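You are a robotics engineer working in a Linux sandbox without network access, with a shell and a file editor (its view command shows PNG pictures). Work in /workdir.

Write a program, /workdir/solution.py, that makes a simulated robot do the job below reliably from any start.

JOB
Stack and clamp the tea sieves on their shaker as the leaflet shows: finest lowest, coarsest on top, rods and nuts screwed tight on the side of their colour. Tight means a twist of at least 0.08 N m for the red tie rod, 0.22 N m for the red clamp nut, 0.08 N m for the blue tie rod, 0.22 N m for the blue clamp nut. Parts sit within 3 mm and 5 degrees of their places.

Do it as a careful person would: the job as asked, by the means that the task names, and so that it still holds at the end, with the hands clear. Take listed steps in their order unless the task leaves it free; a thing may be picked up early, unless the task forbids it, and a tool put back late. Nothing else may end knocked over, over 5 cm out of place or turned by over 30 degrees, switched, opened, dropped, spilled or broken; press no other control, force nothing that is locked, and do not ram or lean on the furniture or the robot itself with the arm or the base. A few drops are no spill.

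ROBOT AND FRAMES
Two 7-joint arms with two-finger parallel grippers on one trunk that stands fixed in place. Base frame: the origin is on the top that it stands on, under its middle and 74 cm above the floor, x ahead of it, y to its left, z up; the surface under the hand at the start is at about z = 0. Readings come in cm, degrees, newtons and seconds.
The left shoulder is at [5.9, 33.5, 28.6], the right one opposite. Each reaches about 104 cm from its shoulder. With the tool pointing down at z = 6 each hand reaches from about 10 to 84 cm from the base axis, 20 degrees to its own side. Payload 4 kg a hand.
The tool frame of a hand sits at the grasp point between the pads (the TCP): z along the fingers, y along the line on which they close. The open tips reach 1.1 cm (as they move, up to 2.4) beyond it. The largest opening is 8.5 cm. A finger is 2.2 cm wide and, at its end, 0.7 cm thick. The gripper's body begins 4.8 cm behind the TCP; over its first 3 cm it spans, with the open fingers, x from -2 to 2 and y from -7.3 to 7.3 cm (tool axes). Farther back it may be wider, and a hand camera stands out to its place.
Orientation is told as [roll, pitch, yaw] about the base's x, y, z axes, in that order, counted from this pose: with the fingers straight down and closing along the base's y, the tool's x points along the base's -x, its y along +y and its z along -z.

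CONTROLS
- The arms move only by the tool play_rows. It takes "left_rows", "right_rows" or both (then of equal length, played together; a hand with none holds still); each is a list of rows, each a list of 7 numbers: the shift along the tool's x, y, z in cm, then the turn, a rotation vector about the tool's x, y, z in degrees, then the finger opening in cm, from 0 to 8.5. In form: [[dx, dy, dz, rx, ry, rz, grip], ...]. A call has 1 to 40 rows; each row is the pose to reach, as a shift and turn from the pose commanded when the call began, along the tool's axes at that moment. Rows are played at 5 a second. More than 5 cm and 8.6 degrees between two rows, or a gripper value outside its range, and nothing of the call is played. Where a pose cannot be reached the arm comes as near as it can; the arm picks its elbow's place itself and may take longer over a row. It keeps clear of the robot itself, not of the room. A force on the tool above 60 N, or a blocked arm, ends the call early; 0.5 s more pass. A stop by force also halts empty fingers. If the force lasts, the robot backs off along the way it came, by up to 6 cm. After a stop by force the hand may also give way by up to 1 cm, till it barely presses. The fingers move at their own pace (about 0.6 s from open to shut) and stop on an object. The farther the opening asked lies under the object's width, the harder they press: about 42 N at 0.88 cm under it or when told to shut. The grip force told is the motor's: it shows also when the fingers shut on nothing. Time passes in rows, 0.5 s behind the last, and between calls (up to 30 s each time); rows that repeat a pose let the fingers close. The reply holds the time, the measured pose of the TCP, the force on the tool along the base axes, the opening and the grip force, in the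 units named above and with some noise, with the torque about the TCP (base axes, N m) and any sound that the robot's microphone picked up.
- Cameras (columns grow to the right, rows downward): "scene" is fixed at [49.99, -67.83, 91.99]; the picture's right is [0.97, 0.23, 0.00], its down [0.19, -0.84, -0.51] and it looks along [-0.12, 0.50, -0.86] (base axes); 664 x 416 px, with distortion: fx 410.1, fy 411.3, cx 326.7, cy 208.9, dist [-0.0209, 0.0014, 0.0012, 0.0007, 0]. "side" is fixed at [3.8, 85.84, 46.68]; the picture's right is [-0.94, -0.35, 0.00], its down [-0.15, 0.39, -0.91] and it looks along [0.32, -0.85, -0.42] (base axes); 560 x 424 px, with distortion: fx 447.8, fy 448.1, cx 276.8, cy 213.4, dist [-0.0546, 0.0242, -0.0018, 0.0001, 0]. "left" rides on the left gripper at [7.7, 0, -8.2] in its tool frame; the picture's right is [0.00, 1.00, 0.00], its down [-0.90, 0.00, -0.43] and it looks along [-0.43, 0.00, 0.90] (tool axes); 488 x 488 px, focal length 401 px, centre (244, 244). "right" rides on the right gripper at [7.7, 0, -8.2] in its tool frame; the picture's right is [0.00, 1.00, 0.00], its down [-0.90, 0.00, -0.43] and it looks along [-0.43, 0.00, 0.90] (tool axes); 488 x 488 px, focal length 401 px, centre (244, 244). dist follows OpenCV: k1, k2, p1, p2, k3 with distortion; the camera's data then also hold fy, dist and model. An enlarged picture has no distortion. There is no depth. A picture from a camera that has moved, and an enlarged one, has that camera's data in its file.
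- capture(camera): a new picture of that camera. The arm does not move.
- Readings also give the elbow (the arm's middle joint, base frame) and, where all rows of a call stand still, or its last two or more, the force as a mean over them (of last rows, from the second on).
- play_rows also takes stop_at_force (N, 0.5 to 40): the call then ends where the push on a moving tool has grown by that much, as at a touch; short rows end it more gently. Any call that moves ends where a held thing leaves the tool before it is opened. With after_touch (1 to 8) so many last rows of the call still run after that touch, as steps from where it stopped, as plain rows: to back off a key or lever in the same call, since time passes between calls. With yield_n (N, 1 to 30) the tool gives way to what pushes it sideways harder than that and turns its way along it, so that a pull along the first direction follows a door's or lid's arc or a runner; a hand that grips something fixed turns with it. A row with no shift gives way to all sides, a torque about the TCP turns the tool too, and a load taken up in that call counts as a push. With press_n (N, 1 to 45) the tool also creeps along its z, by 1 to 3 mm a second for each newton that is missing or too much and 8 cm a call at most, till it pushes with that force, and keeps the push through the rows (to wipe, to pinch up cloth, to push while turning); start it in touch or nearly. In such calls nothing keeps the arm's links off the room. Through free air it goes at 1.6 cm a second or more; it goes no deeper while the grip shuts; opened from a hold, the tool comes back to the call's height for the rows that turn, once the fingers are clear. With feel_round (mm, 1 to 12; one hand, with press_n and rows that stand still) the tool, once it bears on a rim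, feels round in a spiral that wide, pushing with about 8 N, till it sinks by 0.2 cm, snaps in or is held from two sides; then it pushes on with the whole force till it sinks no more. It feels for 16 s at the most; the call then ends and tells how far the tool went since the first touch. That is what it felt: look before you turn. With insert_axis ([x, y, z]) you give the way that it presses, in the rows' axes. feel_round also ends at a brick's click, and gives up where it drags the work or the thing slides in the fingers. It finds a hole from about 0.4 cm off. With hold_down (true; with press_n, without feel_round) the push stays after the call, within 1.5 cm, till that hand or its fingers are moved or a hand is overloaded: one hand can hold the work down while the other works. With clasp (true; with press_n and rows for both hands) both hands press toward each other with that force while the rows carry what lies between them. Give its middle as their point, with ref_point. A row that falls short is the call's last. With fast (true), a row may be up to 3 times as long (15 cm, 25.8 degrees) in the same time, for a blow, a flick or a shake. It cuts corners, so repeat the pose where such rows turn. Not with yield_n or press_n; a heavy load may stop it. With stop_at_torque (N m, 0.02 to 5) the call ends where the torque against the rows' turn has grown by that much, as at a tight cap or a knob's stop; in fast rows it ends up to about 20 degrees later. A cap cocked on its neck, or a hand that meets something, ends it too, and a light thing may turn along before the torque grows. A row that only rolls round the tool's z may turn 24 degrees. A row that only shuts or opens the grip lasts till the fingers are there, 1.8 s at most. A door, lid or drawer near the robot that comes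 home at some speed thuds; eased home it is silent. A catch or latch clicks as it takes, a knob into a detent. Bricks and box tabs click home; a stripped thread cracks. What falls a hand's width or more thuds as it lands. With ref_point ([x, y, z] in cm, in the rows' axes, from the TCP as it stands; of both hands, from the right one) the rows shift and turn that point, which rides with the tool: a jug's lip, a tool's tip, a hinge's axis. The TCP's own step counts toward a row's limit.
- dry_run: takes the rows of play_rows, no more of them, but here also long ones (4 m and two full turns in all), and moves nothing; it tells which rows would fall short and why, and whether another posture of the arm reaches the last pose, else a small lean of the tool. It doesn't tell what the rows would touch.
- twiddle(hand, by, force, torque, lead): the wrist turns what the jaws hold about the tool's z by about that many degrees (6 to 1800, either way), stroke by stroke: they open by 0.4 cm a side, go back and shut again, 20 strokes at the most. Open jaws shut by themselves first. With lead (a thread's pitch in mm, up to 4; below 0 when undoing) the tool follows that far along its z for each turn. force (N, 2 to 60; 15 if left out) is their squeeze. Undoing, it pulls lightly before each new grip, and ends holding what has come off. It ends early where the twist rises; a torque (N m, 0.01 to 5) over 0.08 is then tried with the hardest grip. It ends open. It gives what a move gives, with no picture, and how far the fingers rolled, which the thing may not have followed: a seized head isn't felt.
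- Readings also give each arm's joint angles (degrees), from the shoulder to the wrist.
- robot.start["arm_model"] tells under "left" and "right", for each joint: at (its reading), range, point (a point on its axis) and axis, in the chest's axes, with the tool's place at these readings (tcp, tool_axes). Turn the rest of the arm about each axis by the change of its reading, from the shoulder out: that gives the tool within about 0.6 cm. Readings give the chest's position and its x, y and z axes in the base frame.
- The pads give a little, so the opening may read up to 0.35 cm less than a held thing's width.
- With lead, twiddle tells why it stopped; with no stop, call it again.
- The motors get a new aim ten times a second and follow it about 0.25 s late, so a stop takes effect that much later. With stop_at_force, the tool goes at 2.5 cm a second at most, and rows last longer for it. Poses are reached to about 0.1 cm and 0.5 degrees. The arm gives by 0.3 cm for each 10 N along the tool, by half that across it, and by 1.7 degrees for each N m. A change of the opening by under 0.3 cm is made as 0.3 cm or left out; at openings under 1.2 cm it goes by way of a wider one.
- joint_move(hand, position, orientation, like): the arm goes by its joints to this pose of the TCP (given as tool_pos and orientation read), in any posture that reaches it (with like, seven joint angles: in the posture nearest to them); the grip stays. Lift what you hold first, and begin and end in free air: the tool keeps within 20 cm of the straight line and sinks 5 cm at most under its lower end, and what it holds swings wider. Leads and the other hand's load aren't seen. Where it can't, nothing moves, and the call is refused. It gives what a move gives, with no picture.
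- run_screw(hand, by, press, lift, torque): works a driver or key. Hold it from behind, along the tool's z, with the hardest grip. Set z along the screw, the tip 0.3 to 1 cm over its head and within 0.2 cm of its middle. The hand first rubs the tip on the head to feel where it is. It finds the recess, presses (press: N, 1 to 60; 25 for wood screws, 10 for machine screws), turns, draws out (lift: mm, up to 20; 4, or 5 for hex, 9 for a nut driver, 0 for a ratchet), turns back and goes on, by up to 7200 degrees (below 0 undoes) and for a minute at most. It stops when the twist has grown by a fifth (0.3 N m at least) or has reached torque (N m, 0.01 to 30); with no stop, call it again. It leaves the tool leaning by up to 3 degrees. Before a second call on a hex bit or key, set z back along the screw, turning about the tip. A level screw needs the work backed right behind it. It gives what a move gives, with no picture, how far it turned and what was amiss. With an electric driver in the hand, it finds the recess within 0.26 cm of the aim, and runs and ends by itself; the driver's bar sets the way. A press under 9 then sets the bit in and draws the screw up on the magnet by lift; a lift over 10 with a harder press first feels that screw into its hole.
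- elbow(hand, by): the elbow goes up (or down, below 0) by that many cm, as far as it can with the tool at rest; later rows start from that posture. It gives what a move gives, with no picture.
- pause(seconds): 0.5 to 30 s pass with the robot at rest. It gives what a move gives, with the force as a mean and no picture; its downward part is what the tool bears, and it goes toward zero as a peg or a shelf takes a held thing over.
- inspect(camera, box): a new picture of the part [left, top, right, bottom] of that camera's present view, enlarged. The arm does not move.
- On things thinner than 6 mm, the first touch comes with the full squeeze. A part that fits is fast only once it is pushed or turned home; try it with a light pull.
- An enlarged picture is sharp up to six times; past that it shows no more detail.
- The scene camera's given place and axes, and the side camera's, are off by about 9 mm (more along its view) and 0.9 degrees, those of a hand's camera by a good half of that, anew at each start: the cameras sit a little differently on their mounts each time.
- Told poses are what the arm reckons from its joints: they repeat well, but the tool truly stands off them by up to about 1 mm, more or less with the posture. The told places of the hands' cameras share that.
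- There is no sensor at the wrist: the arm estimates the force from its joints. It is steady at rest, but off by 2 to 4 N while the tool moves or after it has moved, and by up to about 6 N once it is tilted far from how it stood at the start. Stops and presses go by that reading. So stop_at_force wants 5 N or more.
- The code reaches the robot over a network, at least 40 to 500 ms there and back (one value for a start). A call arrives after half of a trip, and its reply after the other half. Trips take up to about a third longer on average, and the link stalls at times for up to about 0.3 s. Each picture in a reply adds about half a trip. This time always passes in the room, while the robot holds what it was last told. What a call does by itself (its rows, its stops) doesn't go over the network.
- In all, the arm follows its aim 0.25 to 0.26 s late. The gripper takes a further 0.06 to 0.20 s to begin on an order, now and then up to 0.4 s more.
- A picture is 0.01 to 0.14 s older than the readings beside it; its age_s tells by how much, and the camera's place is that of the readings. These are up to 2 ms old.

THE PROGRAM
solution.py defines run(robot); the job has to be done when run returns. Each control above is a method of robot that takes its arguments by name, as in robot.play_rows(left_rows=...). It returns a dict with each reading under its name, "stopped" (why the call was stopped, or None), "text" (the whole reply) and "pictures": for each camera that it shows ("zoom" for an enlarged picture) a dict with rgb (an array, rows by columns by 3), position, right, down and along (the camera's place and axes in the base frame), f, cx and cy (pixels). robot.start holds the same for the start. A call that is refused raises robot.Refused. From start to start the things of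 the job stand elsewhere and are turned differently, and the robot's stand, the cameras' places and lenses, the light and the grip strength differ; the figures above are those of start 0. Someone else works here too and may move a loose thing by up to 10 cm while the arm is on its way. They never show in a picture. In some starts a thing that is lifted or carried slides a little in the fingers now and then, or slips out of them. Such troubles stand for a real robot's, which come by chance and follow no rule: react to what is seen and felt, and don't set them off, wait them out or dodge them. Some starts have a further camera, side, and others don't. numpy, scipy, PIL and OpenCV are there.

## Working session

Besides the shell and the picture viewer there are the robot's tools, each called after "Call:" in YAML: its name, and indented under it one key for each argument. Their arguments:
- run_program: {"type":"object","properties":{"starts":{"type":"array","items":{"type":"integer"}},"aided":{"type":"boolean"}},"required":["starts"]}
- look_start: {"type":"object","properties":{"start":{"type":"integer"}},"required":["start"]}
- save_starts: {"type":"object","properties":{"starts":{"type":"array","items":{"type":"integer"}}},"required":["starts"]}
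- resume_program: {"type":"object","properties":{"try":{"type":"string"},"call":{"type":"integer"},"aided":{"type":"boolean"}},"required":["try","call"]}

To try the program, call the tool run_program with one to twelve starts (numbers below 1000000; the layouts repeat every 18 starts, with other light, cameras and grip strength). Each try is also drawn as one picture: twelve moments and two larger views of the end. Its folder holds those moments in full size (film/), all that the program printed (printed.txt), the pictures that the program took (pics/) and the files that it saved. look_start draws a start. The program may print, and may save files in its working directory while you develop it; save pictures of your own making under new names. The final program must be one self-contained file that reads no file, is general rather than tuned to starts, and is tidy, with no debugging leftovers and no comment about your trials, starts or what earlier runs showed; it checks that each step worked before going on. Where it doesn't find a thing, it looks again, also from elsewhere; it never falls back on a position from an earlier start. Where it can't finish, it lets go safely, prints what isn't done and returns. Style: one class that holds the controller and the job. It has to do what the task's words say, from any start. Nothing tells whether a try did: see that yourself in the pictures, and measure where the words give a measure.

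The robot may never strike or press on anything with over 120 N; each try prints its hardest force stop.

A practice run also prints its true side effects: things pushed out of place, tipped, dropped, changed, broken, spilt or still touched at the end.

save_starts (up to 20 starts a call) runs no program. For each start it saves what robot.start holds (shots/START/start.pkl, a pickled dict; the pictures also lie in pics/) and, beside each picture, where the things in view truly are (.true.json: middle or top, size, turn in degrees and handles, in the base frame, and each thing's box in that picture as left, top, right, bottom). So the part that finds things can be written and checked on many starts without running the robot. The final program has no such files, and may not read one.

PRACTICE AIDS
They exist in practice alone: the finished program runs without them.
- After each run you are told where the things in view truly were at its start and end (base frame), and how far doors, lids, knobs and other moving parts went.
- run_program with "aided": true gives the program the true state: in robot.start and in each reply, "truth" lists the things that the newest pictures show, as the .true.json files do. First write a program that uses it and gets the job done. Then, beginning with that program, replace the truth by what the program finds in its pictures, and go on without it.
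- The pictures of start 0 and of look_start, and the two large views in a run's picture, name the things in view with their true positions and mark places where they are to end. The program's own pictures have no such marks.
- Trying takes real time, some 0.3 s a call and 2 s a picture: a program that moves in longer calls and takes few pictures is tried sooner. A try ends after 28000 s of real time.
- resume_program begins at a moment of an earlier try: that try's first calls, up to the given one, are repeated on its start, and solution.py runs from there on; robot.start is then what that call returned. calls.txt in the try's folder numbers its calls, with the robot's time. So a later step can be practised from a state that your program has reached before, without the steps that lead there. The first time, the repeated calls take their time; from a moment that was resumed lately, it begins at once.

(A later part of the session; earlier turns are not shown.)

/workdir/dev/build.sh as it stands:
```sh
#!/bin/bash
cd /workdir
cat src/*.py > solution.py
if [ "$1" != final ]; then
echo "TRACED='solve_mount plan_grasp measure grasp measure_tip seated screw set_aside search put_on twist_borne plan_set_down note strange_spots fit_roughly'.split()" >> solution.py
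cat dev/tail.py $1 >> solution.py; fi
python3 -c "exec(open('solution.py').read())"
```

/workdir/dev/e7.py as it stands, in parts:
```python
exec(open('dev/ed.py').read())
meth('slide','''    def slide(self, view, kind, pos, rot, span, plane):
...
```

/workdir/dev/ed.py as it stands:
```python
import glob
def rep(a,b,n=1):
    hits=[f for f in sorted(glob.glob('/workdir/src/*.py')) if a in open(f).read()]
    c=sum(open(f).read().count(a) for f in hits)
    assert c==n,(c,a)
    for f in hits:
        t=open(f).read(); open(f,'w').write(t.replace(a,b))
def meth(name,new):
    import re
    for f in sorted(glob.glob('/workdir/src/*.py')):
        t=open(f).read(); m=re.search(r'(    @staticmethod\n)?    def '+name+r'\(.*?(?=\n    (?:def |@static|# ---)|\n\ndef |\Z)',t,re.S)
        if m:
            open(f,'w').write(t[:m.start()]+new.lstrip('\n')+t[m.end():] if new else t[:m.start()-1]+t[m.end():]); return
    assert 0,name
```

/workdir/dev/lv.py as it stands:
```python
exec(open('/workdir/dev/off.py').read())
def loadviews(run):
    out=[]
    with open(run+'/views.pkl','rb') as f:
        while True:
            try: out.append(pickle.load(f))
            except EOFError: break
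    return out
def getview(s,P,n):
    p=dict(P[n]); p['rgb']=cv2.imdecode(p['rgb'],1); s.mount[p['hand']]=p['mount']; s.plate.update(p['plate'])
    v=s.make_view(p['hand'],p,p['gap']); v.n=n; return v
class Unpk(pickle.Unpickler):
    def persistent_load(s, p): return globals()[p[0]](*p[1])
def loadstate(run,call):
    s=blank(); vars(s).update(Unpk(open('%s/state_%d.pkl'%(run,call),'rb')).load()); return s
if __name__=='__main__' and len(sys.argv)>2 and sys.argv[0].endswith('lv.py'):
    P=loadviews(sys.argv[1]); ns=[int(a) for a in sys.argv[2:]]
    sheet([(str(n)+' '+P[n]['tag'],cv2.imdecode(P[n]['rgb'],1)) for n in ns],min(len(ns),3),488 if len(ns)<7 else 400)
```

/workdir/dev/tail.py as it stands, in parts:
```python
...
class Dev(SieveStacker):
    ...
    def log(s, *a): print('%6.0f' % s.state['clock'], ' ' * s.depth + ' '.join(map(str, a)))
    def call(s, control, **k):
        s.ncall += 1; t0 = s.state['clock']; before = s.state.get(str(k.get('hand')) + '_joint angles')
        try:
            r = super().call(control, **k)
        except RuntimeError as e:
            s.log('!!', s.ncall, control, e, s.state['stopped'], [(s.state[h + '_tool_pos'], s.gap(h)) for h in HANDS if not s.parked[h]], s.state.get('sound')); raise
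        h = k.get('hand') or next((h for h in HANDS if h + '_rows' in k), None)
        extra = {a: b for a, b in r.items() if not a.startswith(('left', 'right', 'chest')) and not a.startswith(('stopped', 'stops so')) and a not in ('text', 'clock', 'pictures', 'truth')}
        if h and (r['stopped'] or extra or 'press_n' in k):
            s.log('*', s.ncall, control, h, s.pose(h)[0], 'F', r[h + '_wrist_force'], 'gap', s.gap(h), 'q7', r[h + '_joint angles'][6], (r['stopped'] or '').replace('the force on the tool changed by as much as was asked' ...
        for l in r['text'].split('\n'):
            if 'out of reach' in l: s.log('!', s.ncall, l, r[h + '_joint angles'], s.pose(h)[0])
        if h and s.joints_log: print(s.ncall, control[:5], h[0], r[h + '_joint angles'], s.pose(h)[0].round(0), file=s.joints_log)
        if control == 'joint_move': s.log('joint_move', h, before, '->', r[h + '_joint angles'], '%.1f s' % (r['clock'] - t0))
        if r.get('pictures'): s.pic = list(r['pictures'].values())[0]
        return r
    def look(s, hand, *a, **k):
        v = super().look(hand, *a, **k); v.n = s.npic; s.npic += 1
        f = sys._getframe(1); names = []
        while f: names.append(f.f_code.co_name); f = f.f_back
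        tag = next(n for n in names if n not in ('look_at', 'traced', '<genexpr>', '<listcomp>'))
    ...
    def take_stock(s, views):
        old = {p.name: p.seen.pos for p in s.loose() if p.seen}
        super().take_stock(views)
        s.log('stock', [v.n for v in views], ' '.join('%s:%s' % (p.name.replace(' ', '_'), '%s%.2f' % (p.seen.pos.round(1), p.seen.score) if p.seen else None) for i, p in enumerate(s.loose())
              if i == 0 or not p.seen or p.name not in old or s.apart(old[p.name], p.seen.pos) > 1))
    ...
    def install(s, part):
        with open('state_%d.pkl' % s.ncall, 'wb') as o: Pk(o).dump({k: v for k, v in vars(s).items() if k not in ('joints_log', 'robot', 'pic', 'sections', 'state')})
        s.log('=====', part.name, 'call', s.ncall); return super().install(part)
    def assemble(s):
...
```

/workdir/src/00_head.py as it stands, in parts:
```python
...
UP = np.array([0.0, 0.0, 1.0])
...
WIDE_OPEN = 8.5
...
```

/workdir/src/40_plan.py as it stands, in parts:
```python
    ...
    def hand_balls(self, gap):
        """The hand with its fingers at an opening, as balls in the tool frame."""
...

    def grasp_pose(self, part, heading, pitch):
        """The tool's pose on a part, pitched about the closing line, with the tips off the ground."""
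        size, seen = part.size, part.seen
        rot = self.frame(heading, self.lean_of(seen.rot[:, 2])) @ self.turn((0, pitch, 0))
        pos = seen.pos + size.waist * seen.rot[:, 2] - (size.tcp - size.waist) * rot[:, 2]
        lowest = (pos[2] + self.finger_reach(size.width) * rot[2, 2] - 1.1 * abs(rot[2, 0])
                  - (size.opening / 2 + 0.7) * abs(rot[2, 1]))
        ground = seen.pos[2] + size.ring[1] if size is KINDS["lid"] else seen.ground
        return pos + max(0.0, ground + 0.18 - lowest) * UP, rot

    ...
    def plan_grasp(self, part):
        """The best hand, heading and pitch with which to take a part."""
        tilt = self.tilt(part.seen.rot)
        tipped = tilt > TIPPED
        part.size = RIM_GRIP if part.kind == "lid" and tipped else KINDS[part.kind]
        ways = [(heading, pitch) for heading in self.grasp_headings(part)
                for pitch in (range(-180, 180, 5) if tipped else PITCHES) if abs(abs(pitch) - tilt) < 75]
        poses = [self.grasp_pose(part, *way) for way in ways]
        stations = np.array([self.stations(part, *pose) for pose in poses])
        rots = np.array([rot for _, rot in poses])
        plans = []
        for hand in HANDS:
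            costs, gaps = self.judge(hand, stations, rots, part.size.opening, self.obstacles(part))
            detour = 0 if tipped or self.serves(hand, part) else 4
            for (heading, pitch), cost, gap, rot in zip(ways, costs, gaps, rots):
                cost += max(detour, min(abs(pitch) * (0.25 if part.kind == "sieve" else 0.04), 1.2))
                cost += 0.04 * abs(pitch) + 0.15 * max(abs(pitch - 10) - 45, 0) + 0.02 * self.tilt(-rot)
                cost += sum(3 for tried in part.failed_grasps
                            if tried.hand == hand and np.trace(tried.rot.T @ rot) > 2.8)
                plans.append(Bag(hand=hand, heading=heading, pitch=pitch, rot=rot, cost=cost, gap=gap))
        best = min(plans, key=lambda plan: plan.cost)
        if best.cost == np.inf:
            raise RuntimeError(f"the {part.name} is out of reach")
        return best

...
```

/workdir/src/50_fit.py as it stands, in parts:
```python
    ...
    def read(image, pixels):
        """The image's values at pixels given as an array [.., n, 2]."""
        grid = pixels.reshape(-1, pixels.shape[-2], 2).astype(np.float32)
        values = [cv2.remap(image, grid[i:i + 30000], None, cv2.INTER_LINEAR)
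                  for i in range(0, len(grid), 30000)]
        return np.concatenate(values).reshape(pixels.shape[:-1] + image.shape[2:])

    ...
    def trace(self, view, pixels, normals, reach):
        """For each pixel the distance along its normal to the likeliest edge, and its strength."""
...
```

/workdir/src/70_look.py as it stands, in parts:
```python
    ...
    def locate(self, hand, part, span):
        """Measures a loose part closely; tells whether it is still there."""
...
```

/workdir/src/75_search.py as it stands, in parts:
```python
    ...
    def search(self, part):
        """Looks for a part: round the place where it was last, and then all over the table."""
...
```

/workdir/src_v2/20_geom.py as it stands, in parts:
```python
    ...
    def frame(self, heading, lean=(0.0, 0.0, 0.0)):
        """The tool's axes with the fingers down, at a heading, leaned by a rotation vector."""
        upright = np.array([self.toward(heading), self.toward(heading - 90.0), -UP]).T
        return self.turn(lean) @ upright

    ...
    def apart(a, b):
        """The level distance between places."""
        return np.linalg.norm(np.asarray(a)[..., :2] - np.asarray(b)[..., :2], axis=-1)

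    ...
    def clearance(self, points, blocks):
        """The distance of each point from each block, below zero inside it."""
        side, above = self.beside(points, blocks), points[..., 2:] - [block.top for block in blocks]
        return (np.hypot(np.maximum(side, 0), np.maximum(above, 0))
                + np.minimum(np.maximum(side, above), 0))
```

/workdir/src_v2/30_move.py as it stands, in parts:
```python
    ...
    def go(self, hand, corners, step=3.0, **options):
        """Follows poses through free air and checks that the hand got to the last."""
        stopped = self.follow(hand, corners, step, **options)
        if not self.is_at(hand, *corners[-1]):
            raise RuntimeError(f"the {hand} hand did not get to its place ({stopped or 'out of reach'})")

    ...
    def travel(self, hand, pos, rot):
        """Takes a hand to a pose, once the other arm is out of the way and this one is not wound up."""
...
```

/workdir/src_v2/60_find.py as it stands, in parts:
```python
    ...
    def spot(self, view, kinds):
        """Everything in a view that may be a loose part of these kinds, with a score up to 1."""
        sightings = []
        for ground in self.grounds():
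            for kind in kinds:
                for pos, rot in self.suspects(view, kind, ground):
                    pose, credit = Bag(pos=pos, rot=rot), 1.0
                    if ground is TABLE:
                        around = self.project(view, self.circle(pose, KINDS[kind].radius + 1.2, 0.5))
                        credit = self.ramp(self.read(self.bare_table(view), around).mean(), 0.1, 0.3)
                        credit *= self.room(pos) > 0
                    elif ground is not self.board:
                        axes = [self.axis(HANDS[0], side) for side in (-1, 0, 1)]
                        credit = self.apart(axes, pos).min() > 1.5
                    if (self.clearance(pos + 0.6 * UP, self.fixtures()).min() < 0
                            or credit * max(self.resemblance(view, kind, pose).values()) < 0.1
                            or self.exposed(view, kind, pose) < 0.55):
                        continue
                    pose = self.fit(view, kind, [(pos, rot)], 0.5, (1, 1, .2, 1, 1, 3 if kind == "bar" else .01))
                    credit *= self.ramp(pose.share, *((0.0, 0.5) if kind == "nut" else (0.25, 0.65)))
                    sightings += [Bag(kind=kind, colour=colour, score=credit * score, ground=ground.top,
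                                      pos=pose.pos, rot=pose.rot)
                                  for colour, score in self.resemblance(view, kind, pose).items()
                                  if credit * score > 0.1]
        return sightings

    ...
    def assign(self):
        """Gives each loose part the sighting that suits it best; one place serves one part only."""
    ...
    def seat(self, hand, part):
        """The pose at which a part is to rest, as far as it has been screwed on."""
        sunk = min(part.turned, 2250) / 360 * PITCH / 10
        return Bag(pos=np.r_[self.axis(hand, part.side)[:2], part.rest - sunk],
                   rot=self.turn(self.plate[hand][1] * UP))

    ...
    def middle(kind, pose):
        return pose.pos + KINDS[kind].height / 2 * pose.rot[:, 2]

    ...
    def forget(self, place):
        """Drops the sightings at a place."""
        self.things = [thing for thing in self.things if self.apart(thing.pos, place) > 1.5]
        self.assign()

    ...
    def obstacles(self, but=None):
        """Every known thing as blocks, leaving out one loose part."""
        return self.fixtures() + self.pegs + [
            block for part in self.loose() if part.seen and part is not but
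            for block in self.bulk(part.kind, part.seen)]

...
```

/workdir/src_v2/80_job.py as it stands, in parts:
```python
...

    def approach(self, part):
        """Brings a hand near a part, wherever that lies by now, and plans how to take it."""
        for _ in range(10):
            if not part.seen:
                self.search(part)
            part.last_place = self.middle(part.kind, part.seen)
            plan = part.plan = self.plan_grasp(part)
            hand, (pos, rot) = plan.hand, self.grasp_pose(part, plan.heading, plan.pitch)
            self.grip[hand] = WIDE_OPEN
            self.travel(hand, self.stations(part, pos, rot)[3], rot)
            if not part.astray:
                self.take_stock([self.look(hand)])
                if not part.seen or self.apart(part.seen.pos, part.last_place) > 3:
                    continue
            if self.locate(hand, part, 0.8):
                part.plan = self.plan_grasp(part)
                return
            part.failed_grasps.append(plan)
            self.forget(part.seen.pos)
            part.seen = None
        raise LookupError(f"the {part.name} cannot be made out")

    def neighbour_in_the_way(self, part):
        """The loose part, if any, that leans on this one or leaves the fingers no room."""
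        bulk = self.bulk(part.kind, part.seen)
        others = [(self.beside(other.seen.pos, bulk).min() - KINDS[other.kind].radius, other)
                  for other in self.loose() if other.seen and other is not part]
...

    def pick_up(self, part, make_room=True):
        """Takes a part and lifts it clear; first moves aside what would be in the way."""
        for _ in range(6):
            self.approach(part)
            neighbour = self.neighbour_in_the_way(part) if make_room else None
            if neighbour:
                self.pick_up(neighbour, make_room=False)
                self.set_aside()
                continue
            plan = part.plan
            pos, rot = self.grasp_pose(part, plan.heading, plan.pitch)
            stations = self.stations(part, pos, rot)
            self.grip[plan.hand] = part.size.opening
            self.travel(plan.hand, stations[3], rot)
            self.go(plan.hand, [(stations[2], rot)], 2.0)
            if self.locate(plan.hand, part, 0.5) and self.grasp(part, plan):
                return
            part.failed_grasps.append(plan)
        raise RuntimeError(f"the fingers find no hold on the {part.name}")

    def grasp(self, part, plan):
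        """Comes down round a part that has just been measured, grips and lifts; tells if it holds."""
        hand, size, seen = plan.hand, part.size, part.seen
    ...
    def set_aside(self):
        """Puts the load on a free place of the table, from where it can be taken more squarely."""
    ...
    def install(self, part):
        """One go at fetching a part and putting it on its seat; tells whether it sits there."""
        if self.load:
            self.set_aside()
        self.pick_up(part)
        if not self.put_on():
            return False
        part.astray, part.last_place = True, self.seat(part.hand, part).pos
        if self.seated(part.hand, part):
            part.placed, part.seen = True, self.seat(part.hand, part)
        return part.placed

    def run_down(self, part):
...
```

```bash
cd /workdir && cat runs/0{13,14,20}*/log.txt | grep " grasp " | sed -E 's/.*gap=([-0-9.]+)>/\1/' | sort -n | head -4; cat > dev/e8.py <<'E'
exec(open('dev/ed.py').read())
meth('approach','''    def approach(self, part):
        """Brings a hand near a part, wherever that lies by now, and plans how to take it.

        A plan that is left over has come to nothing, so the next one is to differ from it.
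        """
        for attempt in range(10):
            if part.plan:
                part.failed_grasps.append(part.plan)
            if not part.seen:
                self.search(part)
            seen, part.last_place = part.seen, self.middle(part.kind, part.seen)
            plan = part.plan = self.plan_grasp(part)
            hand, (pos, rot) = plan.hand, self.grasp_pose(part, plan.heading, plan.pitch)
            self.grip[hand] = WIDE_OPEN
            self.travel(hand, self.clear_above(self.stations(part, pos, rot)[3], rot), rot)
            if not part.astray and attempt < 5:
                self.take_stock([self.look(hand)])
            if part.seen and self.apart(part.seen.pos, seen.pos) > 3:
                continue
            if part.seen and self.locate(hand, part, 0.8):
                part.plan = self.plan_grasp(part)
                return
            self.forget(seen.pos, 3)
            part.seen = None
        raise LookupError(f"the {part.name} cannot be made out")
''')
meth('pick_up','''    def pick_up(self, part, make_room=True):
        """Takes a part and lifts it clear; first moves aside what would be in the way."""
        for _ in range(6):
            self.approach(part)
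            neighbour = self.neighbour_in_the_way(part) if make_room else None
            if neighbour:
                part.plan = None
                self.pick_up(neighbour, make_room=False)
                self.set_aside()
                continue
            plan = part.plan
            if plan.gap < -1:
                raise RuntimeError(f"there is no room for the fingers round the {part.name}")
            pos, rot = self.grasp_pose(part, plan.heading, plan.pitch)
            stations = self.stations(part, pos, rot)
            self.grip[plan.hand] = part.size.opening
            self.travel(plan.hand, stations[3], rot)
            self.go(plan.hand, [(stations[2], rot)], 2.0, stop_at_force=12)
            if self.locate(plan.hand, part, 0.5) and self.grasp(part, plan):
                return
        raise RuntimeError(f"the fingers find no hold on the {part.name}")
''')
rep('''            self.forget(seen.pos, 3)
            part.seen = None''','''            self.forget((part.seen or seen).pos)
            part.seen = None''')
rep('''    def grasp_pose(self''','''    def clear_above(self, pos, rot):
        """The lowest place, from this one up, at which an open hand is clear of the things on the table."""
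        balls, blocks = self.hand_balls(WIDE_OPEN), [block for block in self.obstacles() if block.top < 50]
        while (self.clearance(pos + balls[:, :3] @ rot.T, blocks) < balls[:, 3:] + 0.5).any():
            pos = pos + UP
        return pos

    def grasp_pose(self''')
rep('''                cost += sum(3 for tried in part.failed_grasps
                            if tried.hand == hand and np.trace(tried.rot.T @ rot) > 2.8)''','''                cost += sum(3 if np.trace(tried.rot.T @ rot) > 2.7 else 0.5
                            for tried in part.failed_grasps if tried.hand == hand)''')
rep("credit = self.apart(axes, pos).min() > 1.5","credit = self.apart(axes, pos).min() > 2.3 + 0.7 * (ground is self.shaker)")
meth('forget','''    def forget(self, place, within=1.5):
        """Drops the sightings at a place."""
        self.things = [thing for thing in self.things if self.apart(thing.pos, place) > within]
        self.assign()
''')
rep('''            part.placed, part.seen = True, self.seat(part.hand, part)
''','''            part.placed, part.seen = True, self.seat(part.hand, part)
            self.forget(part.seen.pos, part.size.radius + 1.5)
''')
E
python3 dev/e8.py; cat > dev/x_drop.py <<'E'
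class Extra(Dev):
    drop_in = None; rng = None; dropped = (); ROWS = (7, 24)
    def grasp(s, part, plan):
        s.rng = s.rng or np.random.default_rng(int(s.state['clock'] * 100))
        s.drop_in = None if part.name in s.dropped else int(s.rng.integers(*s.ROWS))
        return super().grasp(part, plan)
    def release(s):
        s.drop_in = None; return super().release()
    def call(s, control, **k):
        key = s.load and s.load.hand + '_rows'
        if key in k and s.drop_in is not None:
            if len(k[key]) > s.drop_in:
                rows = (k[key] + [k[key][-1]] * 4)[:s.drop_in + 3]
                k[key] = rows[:s.drop_in] + [r[:6] + [min(8.5, s.load.size.opening + .5)] for r in rows[s.drop_in:]]
                s.drop_in = None; s.dropped += (s.load.name,); s.log('DROP')
            else: s.drop_in -= len(k[key])
        return super().call(control, **k)
E
python3 - <<'E'
t=open('/workdir/dev/tail.py').read()
t=t.replace("        if r.get('pictures'): s.pic = list(r['pictures'].values())[0]\n","""        if r.get('pictures'):
            s.pic = dict(list(r['pictures'].values())[0], truth=r.get('truth')); p = getattr(s, 'cur', None)
            if p and p.astray and not s.load and r.get('truth'):
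                T = [(t['centre'], t['tilt']) for t in r['truth'] if t['name'].split()[-1] == ('pan' if 'pan' in p.name else p.kind) and (p.kind not in ('sieve', 'nut', 'rod') or p.colour in t['name'])]
                if T and T != getattr(s, 'lastT', None): s.log('TRUTH', T); s.lastT = T
""")
t=t.replace("        s.log('=====', part.name","        s.cur = part; s.log('=====', part.name")
t=t.replace("args=a)","args=a, part=getattr(s, 'cur', Bag(name='')).name, seen=getattr(s, 'cur', Bag(seen=None)).seen and dict(vars(s.cur.seen)))")
open('/workdir/dev/tail.py','w').write(t)
E
dev/build.sh dev/x_drop.py; python3 - <<'E'
import os; os.chdir('/workdir')
exec(open('dev/lv.py').read())
run='runs/020_start7'; P=loadviews(run); s=loadstate(run,672); p=s.parts[-1]
s.take_stock([getview(s,P,142)]); print(p.seen); g=s.plan_grasp(p); p.failed_grasps.append(g); print(g.heading,s.plan_grasp(p).heading, s.clear_above(np.array([34.,25,10]),s.frame(0.)))
E
```

```text
0.20 -> True
0.22 -> True
0.33 -> True
0.35 -> True
namespace(kind='nut', colour='blue', score=np.float64(0.7728455022400353), ground=0, pos=array([ 14.52, -11.86,   0.04]), rot=array([[ 1., -0.,  0.],
       [-0.,  1.,  0.],
       [-0., -0.,  1.]]))
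279.0 315.0 [34. 25. 26.]
```

```bash
cd /workdir && ls && ls src dev runs | head -150 && wc -l src/*.py solution.py
```

```text
dev
pics
runs
shots
solution.py
src
src_v1
src_v2
start0
dev:
base.py
build.sh
cases.py
data.py
e1.py
e2.py
e3.py
e4.py
e5.py
e6.py
e7.py
e8.py
ed.py
held.py
layouts.json
lv.py
m.png
mont.py
mv.py
off.py
pk.py
reg.py
scenes0.png
scenes1.png
scenes2.png
sum.py
t.py
t2.py
t3.py
tail.py
tw.py
v1.py
v2.py
x_drop.py
x_moves.py
x_short.py

runs:
002_start0
003_start0
004_start0
006_start8
006_start9
007_start0
007_start1
007_start13
007_start4
007_start7
007_start8
008_start0
009_start0
010_start0
011_start0
012_start0
013_start0
013_start4
013_start8
014_start1
014_start10
014_start11
014_start12
014_start14
014_start15
014_start2
014_start3
014_start5
014_start6
014_start7
014_start9
015_start10
016_start11
017_start10
017_start14
017_start15
017_start2
017_start7
017_start9
018_start1
018_start10
018_start12
018_start14
018_start15
018_start16
018_start17
018_start2
018_start6
018_start7
018_start8
018_start9
019_start6
020_start1
020_start10
020_start12
020_start15
020_start16
020_start17
020_start2
020_start7
020_start8

src:
00_head.py
10_init.py
20_geom.py
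30_move.py
40_plan.py
50_fit.py
60_find.py
70_look.py
75_search.py
80_job.py
   124 src/00_head.py
    26 src/10_init.py
    71 src/20_geom.py
   149 src/30_move.py
   189 src/40_plan.py
   260 src/50_fit.py
   362 src/60_find.py
   130 src/70_look.py
   122 src/75_search.py
   318 src/80_job.py
  1856 solution.py
  3607 total
```

```bash
cd /workdir && cat src/00_head.py src/10_init.py src/20_geom.py src/30_move.py
```

```text
"""Stack the tea sieves on their shaker and clamp them, in the order of the leaflet.

Lengths are in cm and angles in degrees. A part's pose is the middle of its underside (pos)
and its axes (rot). The heading of a hand is the direction in which its camera stands out.
"""
from collections import namedtuple
from itertools import permutations
from types import SimpleNamespace as Bag

import cv2
import numpy as np
from scipy import ndimage
from scipy.optimize import least_squares, linear_sum_assignment
from scipy.spatial.transform import Rotation

UP = np.array([0.0, 0.0, 1.0])
LEVEL = np.eye(3)
HANDS = ("left", "right")
OUTWARD = {"left": 1, "right": -1}

# An upright obstacle: a rectangle of these half sides, widened by a radius, up to a height.
Block = namedtuple("Block", "x y angle long wide radius top")
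TABLE = Block(30, 0, 0, 150, 150, 0, 0)
TRUNK = [Block(-3, 0, 0, 3, 0, 3.5, 99), Block(0, 0, 0, 0, 0, 5.3, 11), Block(2, 0, 0, 5, 2, 1, 14)]

# The arm: upper arm, forearm, and wrist to TCP.
UPPER_ARM, FOREARM, HAND_LENGTH = 42.1, 31.4, 30.9
WIDE_OPEN = 8.5
# Where an idle hand waits (radius, outward azimuth, height), and its joints there.
PARKING, PARKED_JOINTS = (31.4, 25, 40), [-25, 0, 0, 90, 0, 90, 0]
# The vantage points of a survey: radius, outward azimuth, outward roll and lean. Like the parking
# place they keep close beside the arms' bases, since a wall may stand next to the table.
LOOKOUTS = ((24, -65, 0, -20), (34, -22, 0, -20), (34, 25, 0, -20), (33, 25, -62, 0))
# How far a grasp may be pitched about the line on which the fingers close.
PITCHES = (0, -4, -8, -13, -19, -26, -34, 10, 20, 30)
# The hand without its fingers as balls (x, y, z, radius) in the tool frame.
HAND_BALLS = np.array(
    [(0, 0, z, 4.6) for z in (-12, -15, -18, -22, -27)] + [(0, 0, -8.3, 3.5), (-4.2, 0, -10, 2.0)]
    + [(8.2, 0, z, 1.7) for z in (-8.8, -10.5)]
    + [(x, y, -14.3, 1.3) for x in (5.2, 6.6) for y in (-3.6, -1.2, 1.2, 3.6)])
# The hand camera's nominal place and its right, down and viewing directions, in the tool frame.
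EYE = np.array([7.7, 0.0, -8.17])
EYE_AXES = np.array([[0.0, 1.0, 0.0], [-0.9024, 0.0, -0.4309], [-0.4309, 0.0, 0.9024]]).T

# The shaker: its plate, a stud's distance from the middle, a colour mark, a fitted rod's tip.
PLATE_Z, STUD_REACH, MARK_RADIUS, TIP_Z = 5.0, 7.0, 1.68, 23.3
SHAKER_SIZE = (10.2, 7.4)
# The headings, counted from the line of the rods, at which a hand passes between them.
BETWEEN_RODS = (57, 123, 237, 303)
# Whatever else stands on the table is taken to be this tall.
CLUTTER_HEIGHT = 30.0
# The peg board: its pegs, and the height of the collars on which the washers wait.
PEGS = np.array([(along, across, 0) for along in (-9, -3, 3, 9) for across in (-3.5, 3.5)])
COLLAR = 0.8

# Half sections (radius, height) of round things.
SECTIONS = {
    "sieve": [(0, .72), (3.48, .72), (3.48, 2.38), (3.59, 2.5), (3.79, 2.5), (3.79, .6), (3.4, .6),
              (3.4, 0), (0, 0)],
    "lid": [(0, 2.7), (.7, 2.7), (.89, 2.45), (.89, 1.0), (3.69, 1.0), (3.79, .85), (3.79, .6),
            (3.4, .6), (3.4, 0), (0, 0)],
    "buffer": [(.46, .1), (.46, 1.1), (.56, 1.2), (1.09, 1.2), (1.09, 0), (.56, 0)],
    "washer": [(.45, .06), (.45, .34), (.5, .4), (1.29, .4), (1.29, 0), (.5, 0)],
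    "nut": [(.43, 0), (.43, 1.6), (.72, 1.6), (1.55, 1.6), (1.65, 1.47), (1.65, .5), (.72, .5),
            (.72, 0)],
    "rod": [(0, 18.3), (.31, 18.3), (.39, 18.15), (.39, 13.95), (.79, 13.95), (.79, 9.9), (.6, 9.9),
            (.6, 3.3), (1.18, 2.9), (1.18, 1.0), (.8, 1.0), (.8, 0), (0, 0)],
    "tip": [(0, 0), (.31, 0), (.39, -.15), (0, -.4)],
    "mark": [(0, 0), (MARK_RADIUS, 0), (0, -.1)],
}
# Flat things: half length, half width, thickness, and holes (place, radius).
SLABS = {
    "bar": (8.7, 1.8, 1.2, ((-STUD_REACH, .5), (0.0, 1.06), (STUD_REACH, .5))),
    "board": (12.0, 6.5, 1.0, ()),
}

# Each kind of part: its size, the ring (radius, height) that gives it away, its width between the
# fingers, the openings to take and to hold it, and the heights of the grip and the TCP on it.
Kind = namedtuple("Kind", "radius height ring width opening squeeze waist tcp")
KINDS = {
    "rod": Kind(1.2, 18.3, (1.18, 2.0), 1.6, 4.0, 0.6, 13.0, 14.3),
    "sieve": Kind(3.8, 2.5, (3.72, 2.5), 7.55, 8.5, 6.8, 1.7, 2.35),
    "lid": Kind(3.8, 2.7, (3.72, 1.0), 1.8, 4.0, 1.0, 2.0, 3.7),
    "bar": Kind(1.8, 1.2, (1.06, 1.2), 3.6, 5.4, 2.7, 0.7, 2.5),
    "buffer": Kind(1.1, 1.2, (1.09, 1.0), 2.15, 3.6, 1.6, 0.75, 2.68),
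    "washer": Kind(1.3, 0.4, (1.29, 0.4), 2.55, 4.0, 2.0, 0.2, 2.1),
    "nut": Kind(1.7, 1.6, (1.62, 1.3), 3.35, 4.8, 2.7, 1.0, 2.58),
}
LONG = ("rod", "bar")
# A lid that has tipped over is taken by its rim.
RIM_GRIP = KINDS["lid"]._replace(width=7.55, opening=8.5, squeeze=6.8, waist=0.75, tcp=1.4)
# Beyond this tilt a part counts as tipped over.
TIPPED = 40
# The stepped parts as cylinders (radius, height).
TIERS = {"rod": ((1.2, 3.3), (0.8, 14.0), (0.4, 18.3)), "lid": ((3.8, 1.0), (0.9, 2.7))}
# Hue of each colour, and how far it may stray.
HUES = {"red": (5, 9), "orange": (25, 10), "yellow": (54, 13), "green": (118, 28),
        "blue": (230, 16), "purple": (295, 22), "brass": (45, 25)}

# The leaflet's steps: name, kind, colour, side (1 red, -1 blue), the height of the underside where
# the part meets its guide, and where it comes to rest before any screwing.
LEAFLET = (
    [("red tie rod", "rod", "red", 1, 6.7, 5.8), ("blue tie rod", "rod", "blue", -1, 6.7, 5.8),
     ("receiver pan", "sieve", "steel", 0, 5.6, 5.0)]
    + [(f"{colour} sieve", "sieve", colour, 0, 7.5 + 1.9 * tier, 6.9 + 1.9 * tier)
       for tier, colour in enumerate(("purple", "blue", "green", "yellow", "orange", "red"))]
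    + [("lid", "lid", "steel", 0, 18.9, 18.3), ("clamp bar", "bar", "steel", 0, TIP_Z, 19.3)]
    + [(f"{kind} of the {rod} rod", kind, colour or rod, side, TIP_Z, rest)
       for kind, colour, rest in (("buffer", "black", 20.5), ("washer", "brass", 21.7),
                                  ("nut", None, 22.8))
       for rod, side in (("red", 1), ("blue", -1))])
# The threads: pitch in mm; for each kind the twist needed and the twist applied, in N m, and the
# turn until it bears.
PITCH = 1.25
THREADS = {"rod": Bag(needed=0.08, twist=0.15, turn=2100), "nut": Bag(needed=0.22, twist=0.33, turn=2000)}

# Pictures redrawn on a level plane have this many pixels to a cm.
PLAN_SCALE = 8
# The map of the table: its first corner, its size in cells, and a cell's side.
MAP_CORNER, MAP_SHAPE, CELL = np.array([-20.0, -105.0]), (220, 420), 0.5


class SieveStacker:
    """The controller of both arms, their sight and the job."""

    def __init__(self, robot):
        self.robot = robot
        self.state = robot.start
        chest = np.array(robot.start["chest position"], float)
        self.shoulder = {hand: chest + np.r_[robot.start["arm_model"][hand]["point"][0][:2], 0]
                         for hand in HANDS}
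        self.grip = {hand: WIDE_OPEN for hand in HANDS}
        self.parked = {hand: False for hand in HANDS}
        self.bias = {hand: np.zeros(3) for hand in HANDS}
        self.mount = {hand: np.zeros(6) for hand in HANDS}
        self.sections = {}
        self.plate = {}
        self.shaker = self.board = None
        self.pegs = []
        self.bare = np.zeros(MAP_SHAPE, bool)
        self.rooms = np.full(MAP_SHAPE, 99.0)
        self.things = []
        self.surveys = 0
        self.parts = [Bag(name=name, kind=kind, colour=colour, side=side, entry=entry, rest=rest,
                          seen=None, placed=False, turned=0.0, tight=kind not in THREADS,
                          twist=THREADS[kind].twist if kind in THREADS else None,
                          size=KINDS[kind], plan=None, hand=None, held=None, failed_grasps=[],
                          astray=False, last_place=None)
                      for name, kind, colour, side, entry, rest in LEAFLET]
        self.load = None
    # ------------------------------------------------------------------ geometry

    @staticmethod
    def wrap(angle):
        return (angle + 180.0) % 360.0 - 180.0

    @staticmethod
    def toward(angle):
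        """The level unit vector (or vectors) of a direction."""
        angle = np.radians(angle)
        return np.stack([np.cos(angle), np.sin(angle), np.zeros_like(angle)], axis=-1)

    @staticmethod
    def bearing(vector):
        return np.degrees(np.arctan2(vector[1], vector[0]))

    @staticmethod
    def turn(rotation_vector):
        return Rotation.from_rotvec(rotation_vector, degrees=True).as_matrix()

    @staticmethod
    def turn_vector(rot):
        return Rotation.from_matrix(rot).as_rotvec(degrees=True)

    @staticmethod
    def lean_of(axis):
        """The rotation vector that takes the vertical onto this axis."""
        normal = np.array([-axis[1], axis[0], 0.0])
        sine = np.linalg.norm(normal)
        if sine < 1e-9:
            return np.array([0.0 if axis[2] > 0 else 180.0, 0.0, 0.0])
        return normal / sine * np.degrees(np.arctan2(sine, axis[2]))

    @staticmethod
    def tilt(rot):
        return np.degrees(np.arccos(np.clip(rot[2, 2], -1, 1)))

    def frame(self, heading, lean=(0.0, 0.0, 0.0)):
        """The tool's axes with the fingers down, at a heading, leaned by a rotation vector."""
        upright = np.array([self.toward(heading), self.toward(heading - 90.0), -UP]).T
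        return self.turn(lean) @ upright

    def heading_and_lean(self, rot):
        lean = self.lean_of(-rot[:, 2])
        return self.bearing(self.turn(-lean) @ rot[:, 0]), lean


    @staticmethod
    def apart(a, b):
        """The level distance between places."""
        return np.linalg.norm(np.asarray(a)[..., :2] - np.asarray(b)[..., :2], axis=-1)

    @staticmethod
    def ramp(value, zero, one):
        return np.clip((value - zero) / (one - zero), 0.0, 1.0)

    @staticmethod
    def beside(points, blocks):
        """The level distance of each point from each block, below zero inside it."""
        x, y, angle, long, wide, radius, _ = np.array(blocks, float).T
        dx, dy = points[..., :1] - x, points[..., 1:2] - y
        cos, sin = np.cos(np.radians(angle)), np.sin(np.radians(angle))
        along, across = abs(dx * cos + dy * sin) - long, abs(dy * cos - dx * sin) - wide
        return (np.hypot(np.maximum(along, 0), np.maximum(across, 0))
                + np.minimum(np.maximum(along, across), 0) - radius)

    def clearance(self, points, blocks):
        """The distance of each point from each block, below zero inside it."""
        side, above = self.beside(points, blocks), points[..., 2:] - [block.top for block in blocks]
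        return (np.hypot(np.maximum(side, 0), np.maximum(above, 0))
                + np.minimum(np.maximum(side, above), 0))

    # ------------------------------------------------------------------ moving

    def call(self, control, **arguments):
        """Runs a control and keeps its readings. Any setback is raised as a RuntimeError."""
        try:
            reply = getattr(self.robot, control)(**arguments)
        except self.robot.Refused as refusal:
            raise RuntimeError(f"{control} was refused: {refusal}") from refusal
        if "left_tool_pos" in reply:
            self.state = reply
            if self.load and not self.holds(self.load.hand, self.load.size):
                part, self.load = self.load, None
                part.astray, part.last_place = True, self.pose(part.hand)[0]
                raise RuntimeError(f"the {part.name} has left the fingers")
        return reply

    def pose(self, hand):
        rot = Rotation.from_euler("xyz", self.state[hand + "_orientation"], degrees=True).as_matrix()
        return self.state[hand + "_tool_pos"] + self.bias[hand], rot @ self.frame(180.0)

    def gap(self, hand):
        return self.state[hand + "_finger_gap"]

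    def roll(self, hand):
        return -OUTWARD[hand] * self.state[hand + "_joint angles"][6]

    def winding(self, hand):
        """How far the arm is wound up; that happens whenever it swings with a joint stretched."""
        joints = self.state[hand + "_joint angles"]
        return max(abs(joints[2]), abs(joints[4]) - abs(self.wrist_angles(hand, *self.pose(hand))[0]))

    def holds(self, hand, size):
        return (size.squeeze + 0.15 < self.gap(hand) < size.width + 0.45
                and self.state[hand + "_grip_force"] > 4)

    def play(self, hand, poses, **options):
        """Plays a list of poses as rows; tells why it was stopped, if it was."""
        self.parked[hand] = False
        for first in range(0, len(poses), 40):
            here, axes = self.pose(hand)
            rows = [np.r_[(pos - here) @ axes, self.turn_vector(axes.T @ rot), self.grip[hand]].tolist()
                    for pos, rot in poses[first:first + 40]]
            stopped = self.call("play_rows", **{hand + "_rows": rows}, **options)["stopped"]
            if stopped:
                return stopped
        return None

    def follow(self, hand, corners, step=3.0, **options):
        """Moves a hand in straight lines through these poses, by so many cm a row."""
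        poses = [self.pose(hand)]
        for pos, rot in corners:
            here, axes = poses[-1]
            swing = self.turn_vector(rot @ axes.T)
            count = 1 + int(max(np.linalg.norm(pos - here) / step, np.linalg.norm(swing) / 8))
            poses += [(here + share * (pos - here), self.turn(share * swing) @ axes)
                      for share in np.arange(1, count + 1) / count]
        return self.play(hand, poses[1:], **options)

    def is_at(self, hand, pos, rot):
        here, axes = self.pose(hand)
        return np.linalg.norm(pos - here) < 1.0 and np.linalg.norm(self.turn_vector(rot @ axes.T)) < 3

    def go(self, hand, corners, step=3.0, **options):
        """Follows poses through free air and checks that the hand got to the last."""
        stopped = self.follow(hand, corners, step, **options)
        if not self.is_at(hand, *corners[-1]):
            raise RuntimeError(f"the {hand} hand did not get to its place ({stopped or 'out of reach'})")

    def shift(self, hand, offset, step=3.0, **options):
        here, axes = self.pose(hand)
        return self.follow(hand, [(here + offset, axes)], step, **options)

    def set_grip(self, hand, opening):
        self.grip[hand] = opening
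        self.play(hand, [self.pose(hand)] * 2)

    def azimuth(self, hand, pos):
        return self.bearing(pos - self.shoulder[hand])

    def polar(self, hand, pos, rot):
        """A pose as radius, azimuth, height, wrist roll and lean, seen from the arm's base."""
        azimuth = self.azimuth(hand, pos)
        heading, lean = self.heading_and_lean(rot)
        return np.r_[self.apart(pos, self.shoulder[hand]), azimuth, pos[2],
                     self.wrap(heading - azimuth), lean @ self.turn(azimuth * UP)]

    def from_polar(self, hand, radius, azimuth, height, roll, *lean):
        pos = np.r_[self.shoulder[hand][:2], height] + radius * self.toward(azimuth)
        return pos, self.frame(azimuth + roll, self.turn(azimuth * UP) @ lean)

    def route(self, hand, pos, rot):
        """The poses that take a hand round its base to a place, over whatever is in the way."""
        start, end = self.polar(hand, *self.pose(hand)), self.polar(hand, pos, rot)
        for values, roll in ((start, self.roll(hand)), (end, self.wrist_angles(hand, pos, rot)[2])):
            values[3] = roll + self.wrap(values[3] - roll)
        change = end - start
        count = 2 + int(max(np.hypot(change[0], np.radians(change[1]) * max(start[0], end[0])) / 2.4,
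                            (abs(change[1] + change[3]) + np.linalg.norm(change[4:])) / 7))
        shares = np.linspace(0, 1, count)
        path = start + shares[:, None] * change
        chord = 1 - 4 * shares * (1 - shares) * (1 - np.cos(np.radians(change[1] / 2)))
        path[:, 0] = np.maximum(path[:, 0] * chord, np.minimum(path[:, 0], 30))
        balls = self.hand_balls(self.grip[hand])
        if self.load:
            balls = np.r_[balls, self.load_balls()]
        points = np.array([place + balls[:, :3] @ axes.T
                           for place, axes in (self.from_polar(hand, *values) for values in path)])
        blocks = [block for block in self.obstacles() if block.top < 50]
        near = self.beside(points, blocks) < balls[:, 3:] + 2.0
        tops = np.maximum((near * [block.top for block in blocks]).max(-1),
                          np.where(self.room(points) < balls[:, 3] - 1, CLUTTER_HEIGHT, 3.0))
        needed = path[:, 2] + (tops + 1.7 + balls[:, 3] - points[..., 2]).max(1)
        heights = np.maximum(ndimage.maximum_filter1d(needed, 3),
                             min(start[2], end[2]) if self.load else path[:, 2])
        path[:, 2] = np.minimum(np.maximum.accumulate(heights),
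                                np.maximum.accumulate(heights[::-1])[::-1])
        for values in path:
            while values[2] > max(start[2], end[2]) and self.stretch(hand, *self.from_polar(hand, *values)) > 72:
                values[2] -= 0.5
        return [self.from_polar(hand, *values) for values in path] + [(pos, rot)]

    def travel(self, hand, pos, rot):
        """Takes a hand to a pose, once the other arm is out of the way and this one is not wound up."""
        self.park(HANDS[hand == HANDS[0]])
        limit = 100 if self.load else 80
        if self.winding(hand) < limit:
            stopped = self.follow(hand, self.route(hand, pos, rot))
            if stopped:
                raise RuntimeError(f"the {hand} hand met something ({stopped})")
            if self.is_at(hand, pos, rot) and self.winding(hand) < limit:
                return
        self.park(hand)
        self.go(hand, self.route(hand, pos, rot))

    def park(self, hand):
        """Takes a hand to its parking place, where the upper arm stands upright, and unwinds the arm."""
        if self.parked[hand]:
            return
        radius, azimuth, height = PARKING
        pos, rot = self.from_polar(hand, radius, azimuth * OUTWARD[hand], height, 0, 0, 0, 0)
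        self.follow(hand, self.route(hand, pos, rot))
        if not self.is_at(hand, pos, rot):
            self.shift(hand, (height - self.pose(hand)[0][2]) * UP)
        if self.winding(hand) > 42 or not self.is_at(hand, pos, rot):
            yaw = self.wrap(azimuth * OUTWARD[hand] + 180)
            self.call("joint_move", hand=hand, position=pos.tolist(), orientation=[0, 0, yaw],
                      like=PARKED_JOINTS)
        self.parked[hand] = True
```

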